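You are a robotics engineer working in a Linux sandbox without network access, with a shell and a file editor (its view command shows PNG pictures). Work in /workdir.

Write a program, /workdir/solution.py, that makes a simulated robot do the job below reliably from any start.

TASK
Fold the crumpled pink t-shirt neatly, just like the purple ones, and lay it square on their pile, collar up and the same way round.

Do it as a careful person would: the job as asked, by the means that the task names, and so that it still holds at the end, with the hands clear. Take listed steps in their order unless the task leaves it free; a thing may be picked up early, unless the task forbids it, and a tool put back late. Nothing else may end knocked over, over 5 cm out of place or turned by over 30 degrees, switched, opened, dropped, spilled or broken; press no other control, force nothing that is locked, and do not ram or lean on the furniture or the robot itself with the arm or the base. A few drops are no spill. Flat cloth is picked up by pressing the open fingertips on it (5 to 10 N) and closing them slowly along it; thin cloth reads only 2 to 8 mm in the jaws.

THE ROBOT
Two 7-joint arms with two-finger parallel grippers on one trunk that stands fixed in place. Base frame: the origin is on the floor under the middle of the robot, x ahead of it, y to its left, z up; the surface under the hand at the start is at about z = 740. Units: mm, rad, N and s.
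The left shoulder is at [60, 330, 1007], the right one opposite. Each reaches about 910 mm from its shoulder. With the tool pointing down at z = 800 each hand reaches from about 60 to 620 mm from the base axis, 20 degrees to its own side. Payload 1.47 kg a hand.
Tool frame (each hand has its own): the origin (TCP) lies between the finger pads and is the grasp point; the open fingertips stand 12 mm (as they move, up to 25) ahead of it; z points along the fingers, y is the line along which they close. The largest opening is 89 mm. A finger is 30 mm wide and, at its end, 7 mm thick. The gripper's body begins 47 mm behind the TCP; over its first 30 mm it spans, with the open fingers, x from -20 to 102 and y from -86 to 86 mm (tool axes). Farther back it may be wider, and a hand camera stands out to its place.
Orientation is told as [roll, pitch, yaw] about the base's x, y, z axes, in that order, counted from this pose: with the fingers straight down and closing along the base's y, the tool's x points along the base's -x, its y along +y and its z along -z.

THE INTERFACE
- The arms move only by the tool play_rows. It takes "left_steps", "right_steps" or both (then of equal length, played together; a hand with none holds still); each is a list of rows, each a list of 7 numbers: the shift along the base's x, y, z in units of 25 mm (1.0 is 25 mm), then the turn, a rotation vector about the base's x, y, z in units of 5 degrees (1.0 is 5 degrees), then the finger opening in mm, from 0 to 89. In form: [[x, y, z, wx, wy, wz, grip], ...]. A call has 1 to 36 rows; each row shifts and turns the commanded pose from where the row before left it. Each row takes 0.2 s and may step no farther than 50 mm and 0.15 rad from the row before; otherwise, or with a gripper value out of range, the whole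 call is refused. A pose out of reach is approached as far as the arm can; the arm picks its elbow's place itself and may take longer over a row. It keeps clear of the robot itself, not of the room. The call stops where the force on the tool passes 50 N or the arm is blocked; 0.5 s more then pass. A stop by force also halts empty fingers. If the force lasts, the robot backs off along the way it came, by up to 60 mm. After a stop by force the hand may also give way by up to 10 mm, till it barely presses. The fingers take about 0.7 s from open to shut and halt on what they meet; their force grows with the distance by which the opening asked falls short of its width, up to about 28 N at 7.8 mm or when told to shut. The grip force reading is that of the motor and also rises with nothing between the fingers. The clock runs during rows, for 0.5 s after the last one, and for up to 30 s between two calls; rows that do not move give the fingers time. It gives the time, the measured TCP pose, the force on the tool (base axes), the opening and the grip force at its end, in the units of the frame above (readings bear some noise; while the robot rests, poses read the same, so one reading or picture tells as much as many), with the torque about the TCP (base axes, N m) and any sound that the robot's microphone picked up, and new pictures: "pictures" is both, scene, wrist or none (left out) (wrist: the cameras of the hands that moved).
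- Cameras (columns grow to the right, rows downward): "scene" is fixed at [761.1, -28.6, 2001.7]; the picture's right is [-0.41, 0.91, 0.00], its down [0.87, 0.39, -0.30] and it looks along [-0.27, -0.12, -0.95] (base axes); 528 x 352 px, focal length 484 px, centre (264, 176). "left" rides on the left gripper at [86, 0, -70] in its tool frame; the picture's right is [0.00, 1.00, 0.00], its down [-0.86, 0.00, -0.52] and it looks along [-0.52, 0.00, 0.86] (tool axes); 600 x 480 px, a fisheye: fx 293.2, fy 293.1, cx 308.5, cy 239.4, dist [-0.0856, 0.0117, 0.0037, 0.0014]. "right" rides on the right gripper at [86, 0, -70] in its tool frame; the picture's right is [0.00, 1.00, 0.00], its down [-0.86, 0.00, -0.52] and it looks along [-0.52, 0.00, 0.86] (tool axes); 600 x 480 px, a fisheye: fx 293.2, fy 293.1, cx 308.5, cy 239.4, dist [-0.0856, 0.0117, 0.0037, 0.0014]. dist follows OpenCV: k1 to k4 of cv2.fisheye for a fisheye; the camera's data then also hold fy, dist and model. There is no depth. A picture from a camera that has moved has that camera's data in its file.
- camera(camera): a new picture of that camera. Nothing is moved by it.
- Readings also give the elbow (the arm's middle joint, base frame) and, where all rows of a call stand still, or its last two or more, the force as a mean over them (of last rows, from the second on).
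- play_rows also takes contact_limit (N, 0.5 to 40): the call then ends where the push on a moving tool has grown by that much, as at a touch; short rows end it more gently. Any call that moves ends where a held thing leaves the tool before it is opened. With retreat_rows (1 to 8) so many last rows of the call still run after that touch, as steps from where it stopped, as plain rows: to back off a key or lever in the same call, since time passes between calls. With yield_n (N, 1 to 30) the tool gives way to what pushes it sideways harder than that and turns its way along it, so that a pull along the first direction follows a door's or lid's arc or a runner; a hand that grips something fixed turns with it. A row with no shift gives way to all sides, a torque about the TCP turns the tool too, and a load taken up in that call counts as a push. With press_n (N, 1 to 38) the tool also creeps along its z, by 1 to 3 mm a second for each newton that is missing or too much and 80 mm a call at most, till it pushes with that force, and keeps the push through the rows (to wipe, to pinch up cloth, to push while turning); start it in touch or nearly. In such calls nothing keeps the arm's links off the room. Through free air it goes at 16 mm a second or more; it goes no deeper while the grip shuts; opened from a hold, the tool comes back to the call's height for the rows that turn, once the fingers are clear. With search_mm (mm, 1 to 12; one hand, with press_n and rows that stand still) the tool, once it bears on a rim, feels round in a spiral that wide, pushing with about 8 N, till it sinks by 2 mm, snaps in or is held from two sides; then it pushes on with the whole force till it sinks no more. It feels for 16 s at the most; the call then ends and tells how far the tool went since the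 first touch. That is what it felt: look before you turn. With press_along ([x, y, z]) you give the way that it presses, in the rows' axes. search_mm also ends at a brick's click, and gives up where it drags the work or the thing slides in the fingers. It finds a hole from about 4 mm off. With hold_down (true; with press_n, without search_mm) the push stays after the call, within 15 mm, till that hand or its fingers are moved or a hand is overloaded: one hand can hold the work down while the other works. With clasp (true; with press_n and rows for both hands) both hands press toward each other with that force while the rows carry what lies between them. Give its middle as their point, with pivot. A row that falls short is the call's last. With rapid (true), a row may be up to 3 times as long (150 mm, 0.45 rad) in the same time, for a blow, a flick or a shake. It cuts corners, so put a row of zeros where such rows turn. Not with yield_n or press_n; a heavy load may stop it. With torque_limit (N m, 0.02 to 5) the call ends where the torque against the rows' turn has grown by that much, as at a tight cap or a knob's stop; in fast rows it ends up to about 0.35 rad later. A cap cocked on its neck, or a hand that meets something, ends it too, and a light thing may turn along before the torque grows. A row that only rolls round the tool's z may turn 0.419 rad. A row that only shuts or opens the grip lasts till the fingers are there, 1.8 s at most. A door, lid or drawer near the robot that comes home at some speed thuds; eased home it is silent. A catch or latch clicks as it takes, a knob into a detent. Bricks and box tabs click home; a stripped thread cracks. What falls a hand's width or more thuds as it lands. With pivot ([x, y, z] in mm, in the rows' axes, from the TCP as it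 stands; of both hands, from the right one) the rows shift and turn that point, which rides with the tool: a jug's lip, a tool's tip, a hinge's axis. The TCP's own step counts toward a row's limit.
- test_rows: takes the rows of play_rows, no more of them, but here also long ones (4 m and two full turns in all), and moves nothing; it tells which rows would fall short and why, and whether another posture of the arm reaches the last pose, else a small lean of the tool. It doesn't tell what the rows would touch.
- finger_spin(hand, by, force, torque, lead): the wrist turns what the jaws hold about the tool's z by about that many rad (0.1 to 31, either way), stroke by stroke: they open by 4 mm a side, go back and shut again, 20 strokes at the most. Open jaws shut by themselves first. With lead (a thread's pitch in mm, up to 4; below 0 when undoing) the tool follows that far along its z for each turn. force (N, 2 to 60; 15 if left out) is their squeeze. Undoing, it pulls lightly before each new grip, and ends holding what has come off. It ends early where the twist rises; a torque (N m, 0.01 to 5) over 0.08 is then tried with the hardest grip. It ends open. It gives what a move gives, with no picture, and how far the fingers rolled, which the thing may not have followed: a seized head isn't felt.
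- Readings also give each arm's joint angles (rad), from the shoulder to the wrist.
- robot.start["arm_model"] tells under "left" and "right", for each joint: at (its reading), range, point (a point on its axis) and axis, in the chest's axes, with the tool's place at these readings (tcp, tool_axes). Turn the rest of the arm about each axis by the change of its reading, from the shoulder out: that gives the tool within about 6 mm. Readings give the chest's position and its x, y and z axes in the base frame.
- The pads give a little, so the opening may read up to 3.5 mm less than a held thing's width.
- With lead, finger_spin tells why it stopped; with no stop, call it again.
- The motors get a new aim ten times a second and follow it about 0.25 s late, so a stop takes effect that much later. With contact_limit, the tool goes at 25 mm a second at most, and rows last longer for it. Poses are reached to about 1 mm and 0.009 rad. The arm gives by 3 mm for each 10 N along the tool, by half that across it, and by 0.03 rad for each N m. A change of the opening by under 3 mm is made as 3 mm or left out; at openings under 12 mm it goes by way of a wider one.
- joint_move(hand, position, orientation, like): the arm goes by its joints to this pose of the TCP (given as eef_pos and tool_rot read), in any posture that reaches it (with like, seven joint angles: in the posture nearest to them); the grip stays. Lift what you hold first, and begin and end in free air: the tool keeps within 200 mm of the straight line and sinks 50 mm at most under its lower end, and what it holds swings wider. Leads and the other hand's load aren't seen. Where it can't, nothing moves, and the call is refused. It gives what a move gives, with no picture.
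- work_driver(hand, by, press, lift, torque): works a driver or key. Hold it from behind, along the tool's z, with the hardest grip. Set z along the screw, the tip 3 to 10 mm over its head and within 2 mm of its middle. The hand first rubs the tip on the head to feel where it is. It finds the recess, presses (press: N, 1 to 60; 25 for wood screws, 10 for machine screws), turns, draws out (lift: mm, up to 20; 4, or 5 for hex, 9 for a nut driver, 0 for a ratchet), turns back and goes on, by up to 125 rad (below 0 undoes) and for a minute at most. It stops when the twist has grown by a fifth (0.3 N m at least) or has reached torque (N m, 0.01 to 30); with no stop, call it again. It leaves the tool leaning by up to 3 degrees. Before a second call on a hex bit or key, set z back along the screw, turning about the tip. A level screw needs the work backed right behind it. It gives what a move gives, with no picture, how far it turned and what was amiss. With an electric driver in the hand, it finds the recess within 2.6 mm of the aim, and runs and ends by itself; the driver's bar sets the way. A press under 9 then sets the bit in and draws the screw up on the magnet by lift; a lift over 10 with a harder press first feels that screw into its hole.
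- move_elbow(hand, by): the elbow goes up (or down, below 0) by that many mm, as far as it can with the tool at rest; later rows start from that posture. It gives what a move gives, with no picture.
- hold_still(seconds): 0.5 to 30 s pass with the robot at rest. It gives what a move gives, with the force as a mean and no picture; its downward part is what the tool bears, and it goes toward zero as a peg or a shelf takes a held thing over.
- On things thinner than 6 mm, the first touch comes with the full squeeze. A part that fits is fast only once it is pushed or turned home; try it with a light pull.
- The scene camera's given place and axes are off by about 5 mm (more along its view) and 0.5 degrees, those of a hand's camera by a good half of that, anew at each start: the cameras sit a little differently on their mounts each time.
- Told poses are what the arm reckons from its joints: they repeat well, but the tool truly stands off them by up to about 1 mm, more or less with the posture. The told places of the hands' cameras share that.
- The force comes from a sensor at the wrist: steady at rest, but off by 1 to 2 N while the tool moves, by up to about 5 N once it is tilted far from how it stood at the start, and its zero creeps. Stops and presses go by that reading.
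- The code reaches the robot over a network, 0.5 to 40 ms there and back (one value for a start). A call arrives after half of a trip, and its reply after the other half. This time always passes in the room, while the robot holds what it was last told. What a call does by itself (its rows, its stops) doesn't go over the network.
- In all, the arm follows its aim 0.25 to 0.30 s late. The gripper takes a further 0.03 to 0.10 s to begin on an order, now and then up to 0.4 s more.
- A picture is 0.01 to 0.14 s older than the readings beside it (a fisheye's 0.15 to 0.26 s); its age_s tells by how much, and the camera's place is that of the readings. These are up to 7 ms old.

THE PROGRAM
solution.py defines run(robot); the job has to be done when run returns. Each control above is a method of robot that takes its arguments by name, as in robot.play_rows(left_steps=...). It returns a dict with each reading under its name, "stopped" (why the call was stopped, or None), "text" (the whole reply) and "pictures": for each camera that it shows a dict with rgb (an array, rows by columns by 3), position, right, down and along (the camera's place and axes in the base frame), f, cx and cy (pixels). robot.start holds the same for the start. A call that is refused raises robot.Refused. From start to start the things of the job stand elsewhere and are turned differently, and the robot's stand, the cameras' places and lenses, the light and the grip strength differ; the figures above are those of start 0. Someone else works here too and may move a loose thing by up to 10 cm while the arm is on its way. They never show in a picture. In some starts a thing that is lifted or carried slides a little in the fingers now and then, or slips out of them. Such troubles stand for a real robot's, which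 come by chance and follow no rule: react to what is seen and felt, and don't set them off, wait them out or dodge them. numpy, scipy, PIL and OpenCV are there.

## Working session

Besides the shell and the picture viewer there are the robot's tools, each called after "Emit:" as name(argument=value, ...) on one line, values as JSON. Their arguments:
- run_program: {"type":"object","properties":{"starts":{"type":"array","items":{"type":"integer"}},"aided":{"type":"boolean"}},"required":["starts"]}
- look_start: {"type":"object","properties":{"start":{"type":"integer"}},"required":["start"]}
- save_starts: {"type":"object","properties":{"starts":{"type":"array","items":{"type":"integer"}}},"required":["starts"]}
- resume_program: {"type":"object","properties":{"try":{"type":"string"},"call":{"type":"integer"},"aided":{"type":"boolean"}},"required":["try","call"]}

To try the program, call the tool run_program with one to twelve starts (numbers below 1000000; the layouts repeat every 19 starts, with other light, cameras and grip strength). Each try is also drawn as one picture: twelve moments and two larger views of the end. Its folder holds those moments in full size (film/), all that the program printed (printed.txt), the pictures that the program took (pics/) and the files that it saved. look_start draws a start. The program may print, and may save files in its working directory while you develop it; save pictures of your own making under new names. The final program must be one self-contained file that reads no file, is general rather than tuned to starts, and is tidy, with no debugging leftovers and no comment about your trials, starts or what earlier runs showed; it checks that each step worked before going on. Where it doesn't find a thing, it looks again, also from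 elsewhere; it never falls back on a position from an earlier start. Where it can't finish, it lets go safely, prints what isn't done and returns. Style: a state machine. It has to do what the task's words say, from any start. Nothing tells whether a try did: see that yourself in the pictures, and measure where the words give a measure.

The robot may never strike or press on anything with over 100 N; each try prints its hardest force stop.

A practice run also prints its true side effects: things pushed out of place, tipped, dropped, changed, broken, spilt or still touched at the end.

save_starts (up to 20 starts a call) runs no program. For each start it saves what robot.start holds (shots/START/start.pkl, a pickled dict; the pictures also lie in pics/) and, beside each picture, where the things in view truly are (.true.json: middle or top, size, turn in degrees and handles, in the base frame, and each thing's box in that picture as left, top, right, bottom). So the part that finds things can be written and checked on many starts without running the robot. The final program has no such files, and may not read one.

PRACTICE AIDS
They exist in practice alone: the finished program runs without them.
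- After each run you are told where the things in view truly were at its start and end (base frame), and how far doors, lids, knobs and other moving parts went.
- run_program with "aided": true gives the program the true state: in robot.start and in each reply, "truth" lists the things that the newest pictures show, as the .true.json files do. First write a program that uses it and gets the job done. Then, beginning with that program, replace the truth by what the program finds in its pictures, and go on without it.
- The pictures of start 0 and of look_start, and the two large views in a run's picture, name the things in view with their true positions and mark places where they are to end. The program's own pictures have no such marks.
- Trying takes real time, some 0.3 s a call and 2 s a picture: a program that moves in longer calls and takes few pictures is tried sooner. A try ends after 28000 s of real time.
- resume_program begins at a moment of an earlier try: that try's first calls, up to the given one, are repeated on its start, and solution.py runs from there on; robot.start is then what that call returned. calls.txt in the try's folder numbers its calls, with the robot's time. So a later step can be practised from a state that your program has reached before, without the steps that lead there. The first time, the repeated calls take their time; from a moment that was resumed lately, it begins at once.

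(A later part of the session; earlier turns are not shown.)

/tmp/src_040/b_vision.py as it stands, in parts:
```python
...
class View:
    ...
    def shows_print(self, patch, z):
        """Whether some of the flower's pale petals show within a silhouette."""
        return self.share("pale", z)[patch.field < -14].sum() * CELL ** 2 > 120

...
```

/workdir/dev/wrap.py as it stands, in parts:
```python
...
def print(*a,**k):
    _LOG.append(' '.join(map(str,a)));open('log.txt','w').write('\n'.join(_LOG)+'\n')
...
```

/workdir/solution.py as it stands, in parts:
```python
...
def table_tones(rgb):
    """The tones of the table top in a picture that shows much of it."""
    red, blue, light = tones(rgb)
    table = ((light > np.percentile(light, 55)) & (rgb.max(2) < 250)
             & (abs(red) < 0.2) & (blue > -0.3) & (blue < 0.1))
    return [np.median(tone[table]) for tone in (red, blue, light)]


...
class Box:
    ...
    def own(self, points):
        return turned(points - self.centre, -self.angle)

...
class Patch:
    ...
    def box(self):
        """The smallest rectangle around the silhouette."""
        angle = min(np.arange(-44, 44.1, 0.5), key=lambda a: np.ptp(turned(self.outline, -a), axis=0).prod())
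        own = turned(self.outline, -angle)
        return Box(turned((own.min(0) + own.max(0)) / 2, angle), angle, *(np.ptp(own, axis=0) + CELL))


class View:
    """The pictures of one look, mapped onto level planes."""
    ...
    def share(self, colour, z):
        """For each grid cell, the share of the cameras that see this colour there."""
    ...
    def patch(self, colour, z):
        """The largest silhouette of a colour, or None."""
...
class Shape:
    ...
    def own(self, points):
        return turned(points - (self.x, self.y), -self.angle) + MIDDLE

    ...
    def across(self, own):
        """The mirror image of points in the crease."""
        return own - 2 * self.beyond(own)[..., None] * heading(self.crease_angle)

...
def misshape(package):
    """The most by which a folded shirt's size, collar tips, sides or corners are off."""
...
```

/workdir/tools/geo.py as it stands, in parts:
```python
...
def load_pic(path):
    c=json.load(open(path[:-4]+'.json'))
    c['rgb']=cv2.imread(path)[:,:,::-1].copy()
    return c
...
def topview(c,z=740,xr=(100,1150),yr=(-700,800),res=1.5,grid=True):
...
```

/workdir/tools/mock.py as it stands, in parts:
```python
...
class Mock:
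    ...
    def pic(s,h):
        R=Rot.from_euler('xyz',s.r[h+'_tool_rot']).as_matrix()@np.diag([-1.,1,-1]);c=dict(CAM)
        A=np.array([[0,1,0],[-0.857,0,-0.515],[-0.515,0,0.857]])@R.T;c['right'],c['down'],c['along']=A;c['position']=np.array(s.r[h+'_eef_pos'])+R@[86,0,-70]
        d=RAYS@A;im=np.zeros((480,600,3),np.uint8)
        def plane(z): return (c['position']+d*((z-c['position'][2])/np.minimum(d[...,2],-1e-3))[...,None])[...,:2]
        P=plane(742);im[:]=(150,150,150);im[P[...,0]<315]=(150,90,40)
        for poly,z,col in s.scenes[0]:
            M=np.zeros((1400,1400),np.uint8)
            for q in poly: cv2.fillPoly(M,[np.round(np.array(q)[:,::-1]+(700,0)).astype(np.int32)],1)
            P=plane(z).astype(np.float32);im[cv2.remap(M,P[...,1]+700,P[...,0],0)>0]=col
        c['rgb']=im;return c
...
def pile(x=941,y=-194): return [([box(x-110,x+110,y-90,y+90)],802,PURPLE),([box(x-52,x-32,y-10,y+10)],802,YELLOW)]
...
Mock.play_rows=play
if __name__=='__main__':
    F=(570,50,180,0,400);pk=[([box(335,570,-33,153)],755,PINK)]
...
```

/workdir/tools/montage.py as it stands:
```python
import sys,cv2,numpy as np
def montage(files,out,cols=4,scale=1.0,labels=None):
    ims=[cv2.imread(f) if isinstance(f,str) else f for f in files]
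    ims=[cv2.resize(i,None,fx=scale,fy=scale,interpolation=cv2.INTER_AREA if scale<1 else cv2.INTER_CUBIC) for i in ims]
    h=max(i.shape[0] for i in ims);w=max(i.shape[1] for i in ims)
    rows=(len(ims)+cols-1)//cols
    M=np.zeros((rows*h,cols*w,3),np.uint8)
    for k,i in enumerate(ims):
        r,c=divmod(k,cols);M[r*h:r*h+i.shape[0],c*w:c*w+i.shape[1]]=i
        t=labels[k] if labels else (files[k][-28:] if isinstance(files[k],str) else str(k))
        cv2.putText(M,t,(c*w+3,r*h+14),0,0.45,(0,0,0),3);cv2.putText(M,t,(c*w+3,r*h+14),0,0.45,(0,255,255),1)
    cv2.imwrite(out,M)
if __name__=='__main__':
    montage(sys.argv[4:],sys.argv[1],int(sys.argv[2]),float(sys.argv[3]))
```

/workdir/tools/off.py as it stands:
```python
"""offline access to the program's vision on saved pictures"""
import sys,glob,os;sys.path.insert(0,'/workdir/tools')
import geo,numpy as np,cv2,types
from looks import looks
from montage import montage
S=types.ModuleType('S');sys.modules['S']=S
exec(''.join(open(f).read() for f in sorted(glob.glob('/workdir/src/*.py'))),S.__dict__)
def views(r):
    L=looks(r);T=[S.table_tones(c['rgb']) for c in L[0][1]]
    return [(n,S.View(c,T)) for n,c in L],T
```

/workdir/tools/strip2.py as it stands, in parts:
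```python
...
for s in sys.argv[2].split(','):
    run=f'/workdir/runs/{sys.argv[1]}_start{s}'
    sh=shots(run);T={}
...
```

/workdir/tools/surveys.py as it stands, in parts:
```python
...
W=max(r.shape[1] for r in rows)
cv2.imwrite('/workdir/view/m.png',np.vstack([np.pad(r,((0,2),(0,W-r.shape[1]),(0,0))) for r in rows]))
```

```bash
cd /workdir; cmp solution.py runs/040_start88/solution.py && echo same-build; cat > tools/final.py <<'E'
"""final.py RUN starts : the last look at the stack of each clean run, with measures"""
import sys;sys.path.insert(0,'/workdir/tools')
from off import *
HOME={16:(841,-293),15:(841,-243),3:(841,-193),5:(841,-193),13:(841,-193),18:(891,-243),4:(891,-193),9:(891,-193),14:(941,-243),11:(941,-143),17:(941,-143),
      **{k:(891,-143) for k in(0,1,6,7,8)},**{k:(941,-193) for k in(2,10,12)}}
def pics(run): return sorted((f for f in glob.glob(run+'/pics/*_right.png')),key=lambda f:int(os.path.basename(f).split('_')[0]))
if __name__=='__main__':
    ims=[];lab=[];raw=[]
    for s in sys.argv[2].split(','):
        run=f'/workdir/runs/{sys.argv[1]}_start{s}';F=pics(run)
        T=S.table_tones(geo.load_pic(F[1])['rgb']);c=geo.load_pic(F[-1]);v=S.View([c],[T]);p=v.patch('pink',S.PACKAGE_TOP)
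        b=p.box();x,y=b.centre;along,across=b.own(p.outline).T
        tips=[across[np.argmax(np.where(k*across>0,along,0))] for k in(1,-1)]
        body=(along>18-b.length/2)&(along<70)
        out=max(k.max()-np.median(k) for k in(across[body&(across>0)],-across[body&(across<0)],-along[(along<0)&(abs(across)<70)]))
        m=(v.share('purple',S.PILE_TOP)>0.5).sum()*4
        print(f'{s}: {os.path.basename(F[-1])} size {b.length:.0f}x{b.width:.0f} turn {b.angle:.1f} off home {np.round(b.centre-HOME[int(s)%19])} collar {np.mean(tips):.0f} sticks out {out:.0f} fill {p.area/b.length/b.width:.2f} purple {m} mis {S.misshape(p):.0f}',
              '| printed:',open(run+'/printed.txt').read().strip()[:110] if os.path.exists(run+'/printed.txt') else '')
        ims.append(geo.topview(c,z=S.PACKAGE_TOP,xr=(x-155,x+155),yr=(y-140,y+140),res=0.9)[:342,:310]);lab.append(s)
    montage(ims,'/workdir/view/m.png',min(6,len(ims)),1,lab)
E
python tools/final.py 040 88,89,90,91,92,93,94,95,96,97,98,99
```

```text
same-build
88: 177_right.png size 230x192 turn 0.0 off home [-11.   0.] collar 2 sticks out 2 fill 0.92 purple 0 mis 8 | printed: 
89: 253_right.png size 214x191 turn 2.5 off home [-21.  -1.] collar -5 sticks out 4 fill 0.90 purple 616 mis 14 | printed: 
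90: 176_right.png size 230x191 turn -4.0 off home [-7.  0.] collar 3 sticks out 2 fill 0.91 purple 0 mis 7 | printed: Trouble: stopped in row 22 (left hand): the force on the tool changed by as much as was asked; the commanded p
91: 148_right.png size 224x181 turn 2.0 off home [-6.  9.] collar 4 sticks out 3 fill 0.92 purple 0 mis 15 | printed: 
92: 200_right.png size 221x185 turn 2.0 off home [-4.  3.] collar 7 sticks out 3 fill 0.90 purple 0 mis 12 | printed: 
93: 170_right.png size 223x184 turn -1.5 off home [-10.  -2.] collar -8 sticks out 3 fill 0.90 purple 180 mis 13 | printed: 
94: 185_right.png size 232x188 turn -2.0 off home [-10.  -2.] collar -2 sticks out 2 fill 0.91 purple 0 mis 6 | printed: 
95: 196_right.png size 218x188 turn 0.0 off home [-11.  10.] collar 2 sticks out 2 fill 0.91 purple 0 mis 10 | printed: 
96: 209_right.png size 207x188 turn -1.0 off home [-2. 26.] collar 8 sticks out 5 fill 0.90 purple 540 mis 21 | printed: 
97: 976_right.png size 238x186 turn 0.0 off home [  1. -13.] collar -6 sticks out 2 fill 0.91 purple 716 mis 13 | printed: 
98: 167_right.png size 243x201 turn 2.5 off home [-13.  -3.] collar -0 sticks out 2 fill 0.91 purple 0 mis 15 | printed: 
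99: 354_right.png size 231x196 turn 0.5 off home [-10.   5.] collar -1 sticks out 4 fill 0.90 purple 0 mis 13 | printed: 
```

View /workdir/view/m.png

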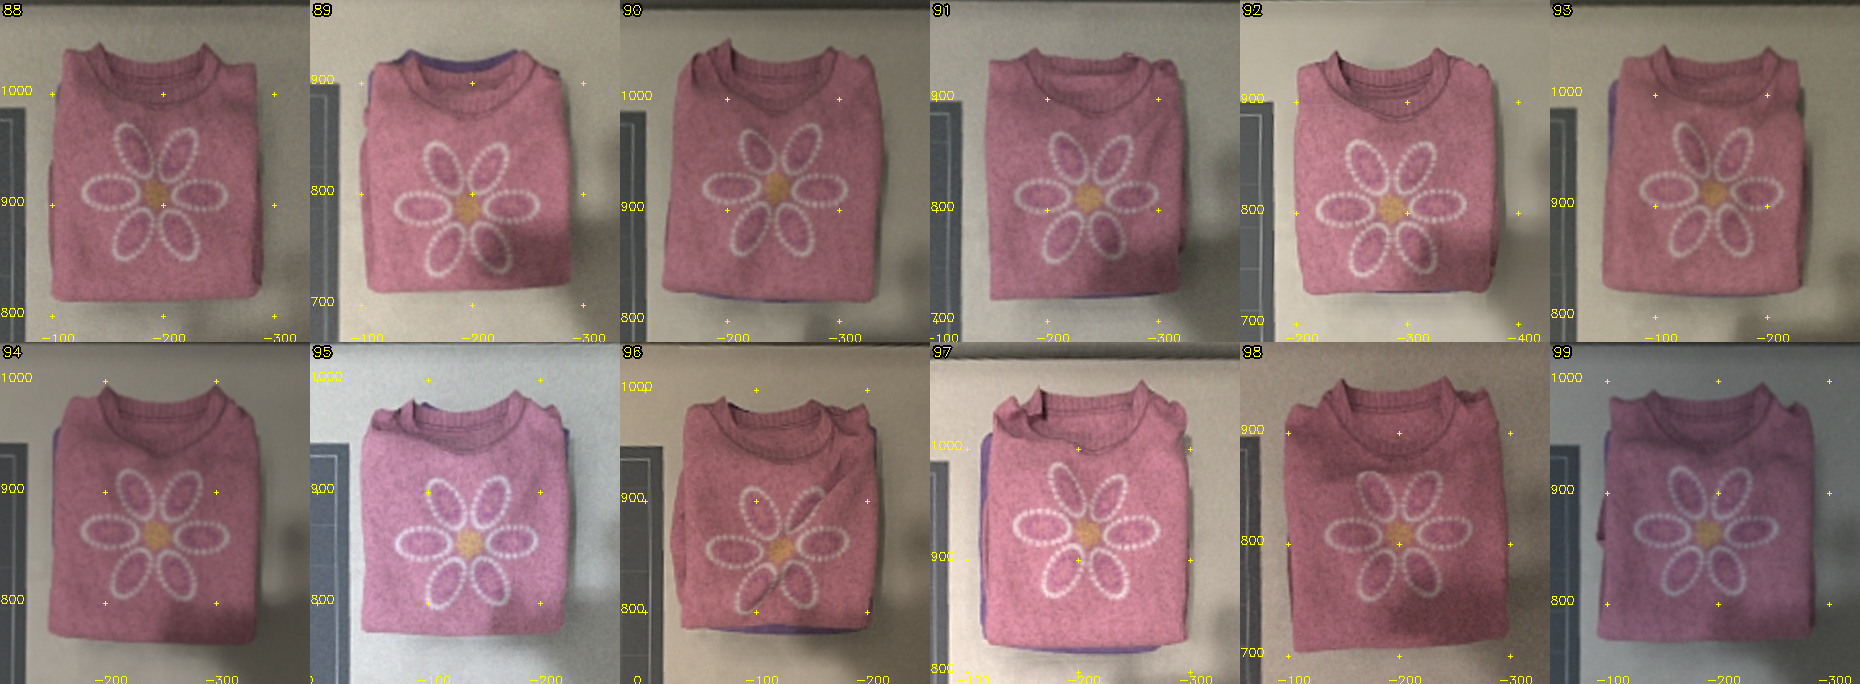

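```bash
cd /workdir; cat > tools/lays.py <<'E'
"""lays.py RUN starts : every look at a package on the pile in clean runs"""
import sys;sys.path.insert(0,'/workdir/tools')
from final import *
ims=[];lab=[]
for s in sys.argv[2].split(','):
    run=f'/workdir/runs/{sys.argv[1]}_start{s}';F=pics(run);T=S.table_tones(geo.load_pic(F[1])['rgb']);pile=None
    for f in F:
        if os.path.exists(f.replace('_right','_left')): continue
        c=geo.load_pic(f)
        if c['position'][2]<1100: continue
        v=S.View([c],[T]);p=v.patch('pink',S.PACKAGE_TOP);q=v.patch('purple',S.PILE_TOP-6)
        if q is not None and q.area>25000: pile=q.box();continue
        if p is None or p.area>60000: continue
        b=p.box();x,y=b.centre;along,across=b.own(p.outline).T
        tips=[across[np.argmax(np.where(k*across>0,along,0))]-51*k for k in(1,-1)]
        own=pile.own(p.outline);n=os.path.basename(f).split('_')[0]
        print(s,n,np.round(b.centre),f'{b.length:.0f}x{b.width:.0f} turn {b.angle} tips {np.round(tips)} fill {p.area/b.length/b.width:.2f} mis {S.misshape(p):.0f} print {v.shows_print(p,S.PACKAGE_TOP)} purple {q is not None}',
              'over',np.round(np.array([own.max(0),-own.min(0)])-S.FOLDED/2).tolist() if np.linalg.norm(b.centre-pile.centre)<60 else '')
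        ims.append(geo.topview(c,z=S.PACKAGE_TOP,xr=(x-155,x+155),yr=(y-140,y+140),res=0.9)[:342,:310]);lab.append(f'{s} {n} {S.misshape(p):.0f}')
montage(ims,'/workdir/view/m.png',min(6,len(ims)),1,lab)
E
python tools/lays.py 040 97,99,96,90; cat runs/040_start90/printed.txt; grep -n "row 22\|contact_limit" runs/040_start90/calls.txt | cut -c1-220 | head; head -5 runs/040_start90/calls.txt | cut -c1-250
```

```text
97 193 [680. -12.] 219x204 turn -6.0 tips [ 8. 16.] fill 0.86 mis 28 print True purple False over [[2.0, -5.0], [-8.0, 17.0]]
97 218 [ 471. -199.] 153x172 turn -7.0 tips [12. 33.] fill 0.81 mis 103 print True purple False over 
97 427 [689.   8.] 232x178 turn 0.0 tips [ 7. 23.] fill 0.88 mis 28 print True purple False over [[4.0, -6.0], [-2.0, -6.0]]
97 452 [ 467. -211.] 176x164 turn 0.0 tips [-4. 50.] fill 0.70 mis 98 print True purple False over 
97 663 [695.  64.] 238x181 turn 4.5 tips [-51.   6.] fill 0.89 mis 51 print True purple False over [[19.0, -2.0], [-3.0, -4.0]]
97 692 [ 458. -222.] 154x169 turn 24.0 tips [-3. 26.] fill 0.74 mis 106 print True purple False over 
97 963 [699.  49.] 241x188 turn 2.5 tips [-17.   3.] fill 0.90 mis 17 print True purple False over [[15.0, -6.0], [-1.0, 4.0]]
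97 970 [ 701. -200.] 240x186 turn 0.0 tips [-27.  -1.] fill 0.90 mis 27 print True purple False over 
97 976 [ 942. -206.] 238x186 turn 0.0 tips [-13.   1.] fill 0.91 mis 13 print True purple False over 
99 169 [628.  55.] 236x206 turn 4.0 tips [-12.  -4.] fill 0.87 mis 24 print True purple False over [[5.0, 12.0], [-3.0, 8.0]]
99 189 [ 414. -201.] 172x170 turn 11.5 tips [-14.  39.] fill 0.75 mis 99 print True purple False over 
99 340 [628.  44.] 236x197 turn 2.0 tips [-3.  3.] fill 0.90 mis 13 print True purple False over [[10.0, -2.0], [-3.0, 9.0]]
99 347 [ 630. -182.] 232x198 turn -1.0 tips [-7. -1.] fill 0.90 mis 15 print True purple False over 
99 354 [ 881. -188.] 231x196 turn 0.5 tips [-4.  2.] fill 0.90 mis 13 print True purple False over 
96 194 [638.  89.] 210x188 turn 0.0 tips [ 2. 14.] fill 0.90 mis 18 print True purple False over [[-9.0, 8.0], [-11.0, -10.0]]
96 202 [ 639. -106.] 208x190 turn 0.0 tips [-5. 13.] fill 0.88 mis 22 print True purple False over 
96 209 [ 889. -117.] 207x188 turn -1.0 tips [-2. 18.] fill 0.90 mis 21 print True purple False over 
90 152 [700.   1.] 230x192 turn 0.0 tips [-8. 12.] fill 0.92 mis 12 print True purple False over [[3.0, 3.0], [-3.0, -1.0]]
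90 161 [ 703. -175.] 230x197 turn -3.5 tips [-7.  9.] fill 0.89 mis 14 print True purple False over 
90 169 [ 699. -238.] 230x192 turn -5.5 tips [-0.  6.] fill 0.90 mis 8 print True purple False over 
90 176 [ 934. -243.] 230x191 turn -4.0 tips [-0.  6.] fill 0.91 mis 7 print True purple False over 
Trouble: stopped in row 22 (left hand): the force on the tool changed by as much as was asked; the commanded pose now lies on the row's line, as far along as the tool got
1 5.2 s play_rows
2 8.5 s joint_move
3 10.2 s play_rows
4 12.1 s play_rows
5 15.4 s play_rows
```

View /workdir/view/m.png

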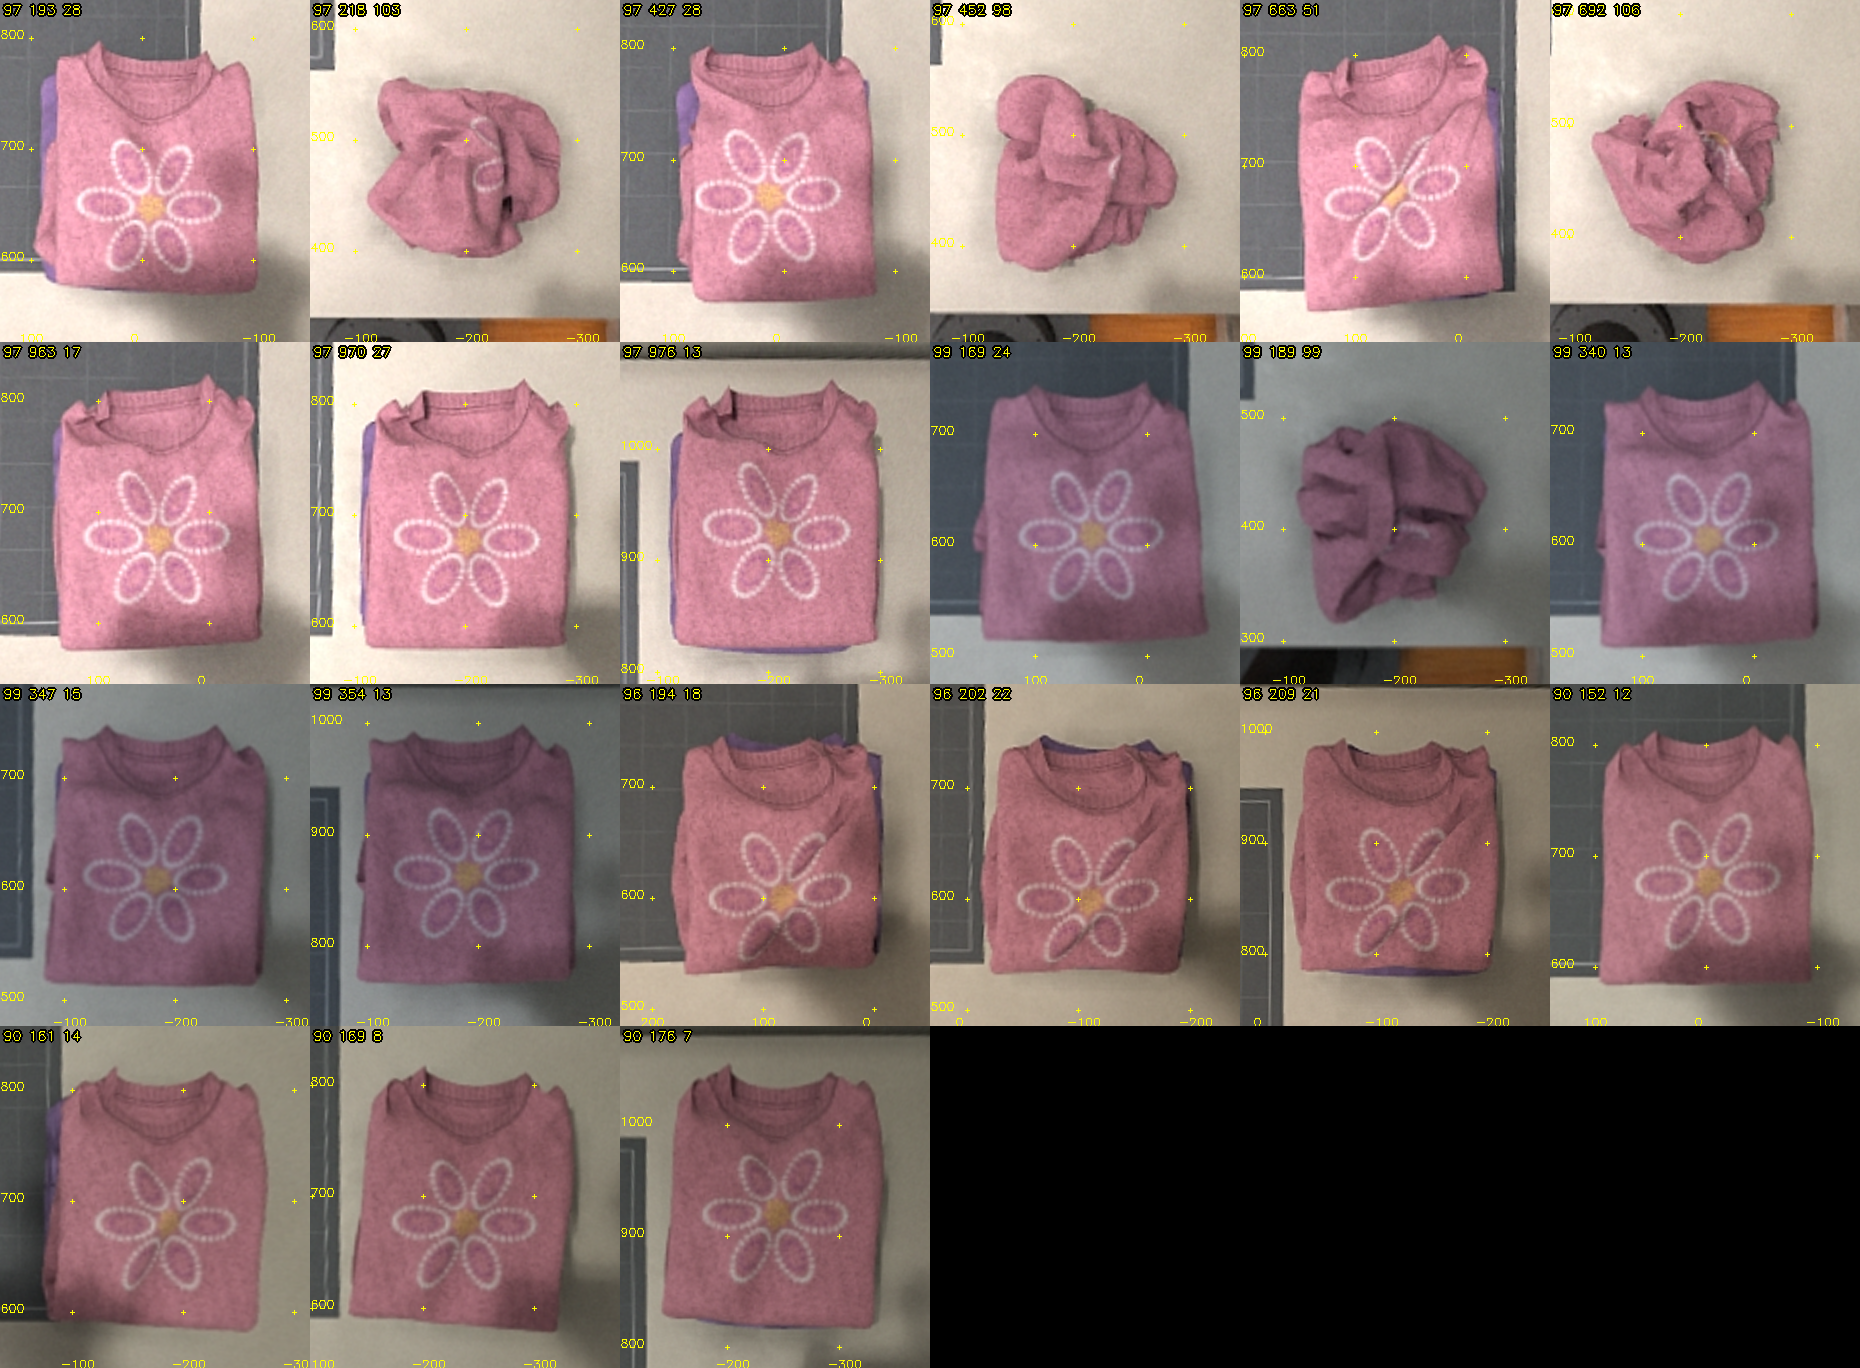

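```bash
cd /workdir; cmp solution.py runs/040_start88/solution.py && echo same; wc -l solution.py src/*.py; ls tools runs | head -120
```

```text
same
  1222 solution.py
    60 src/a_head.py
   161 src/b_vision.py
   137 src/c_model.py
   246 src/d_arms.py
   618 src/e_job.py
  2444 total
runs:
002_start1
003_start3
004_start0
004_start1
004_start2
005_start2
006_start16
007_start2
008_start2
009_start2
010_start2
011_start2
012_start2
013_start2
014_start2
015_start2
016_start2
017_start2
018_start2
019_start2
020_start0
020_start1
020_start10
020_start16
020_start2
020_start3
020_start4
020_start5
020_start6
020_start7
020_start8
020_start9
021_start0
021_start1
021_start10
021_start16
021_start2
021_start3
021_start4
021_start5
021_start6
021_start7
021_start8
021_start9
022_start0
022_start1
022_start10
022_start14
022_start16
022_start2
022_start3
022_start4
022_start5
022_start6
022_start7
022_start8
023_start14
024_start14
025_start14
026_start14
027_start14
028_start14
029_start14
030_start14
031_start20
031_start21
031_start22
031_start26
031_start27
031_start28
031_start30
031_start31
031_start32
031_start34
031_start36
031_start37
032_start22
033_start22
034_start22
035_start22
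036_start39
036_start45
036_start47
036_start48
036_start49
036_start50
036_start51
036_start52
036_start53
036_start54
036_start55
036_start56
037_start22
038_start57
038_start59
038_start60
038_start61
038_start62
038_start65
038_start68
038_start70
038_start71
038_start72
038_start73
038_start74
039_start76
039_start77
039_start78
039_start79
039_start80
039_start81
039_start82
039_start83
039_start84
039_start85
039_start86
039_start87
040_start88
040_start89
```

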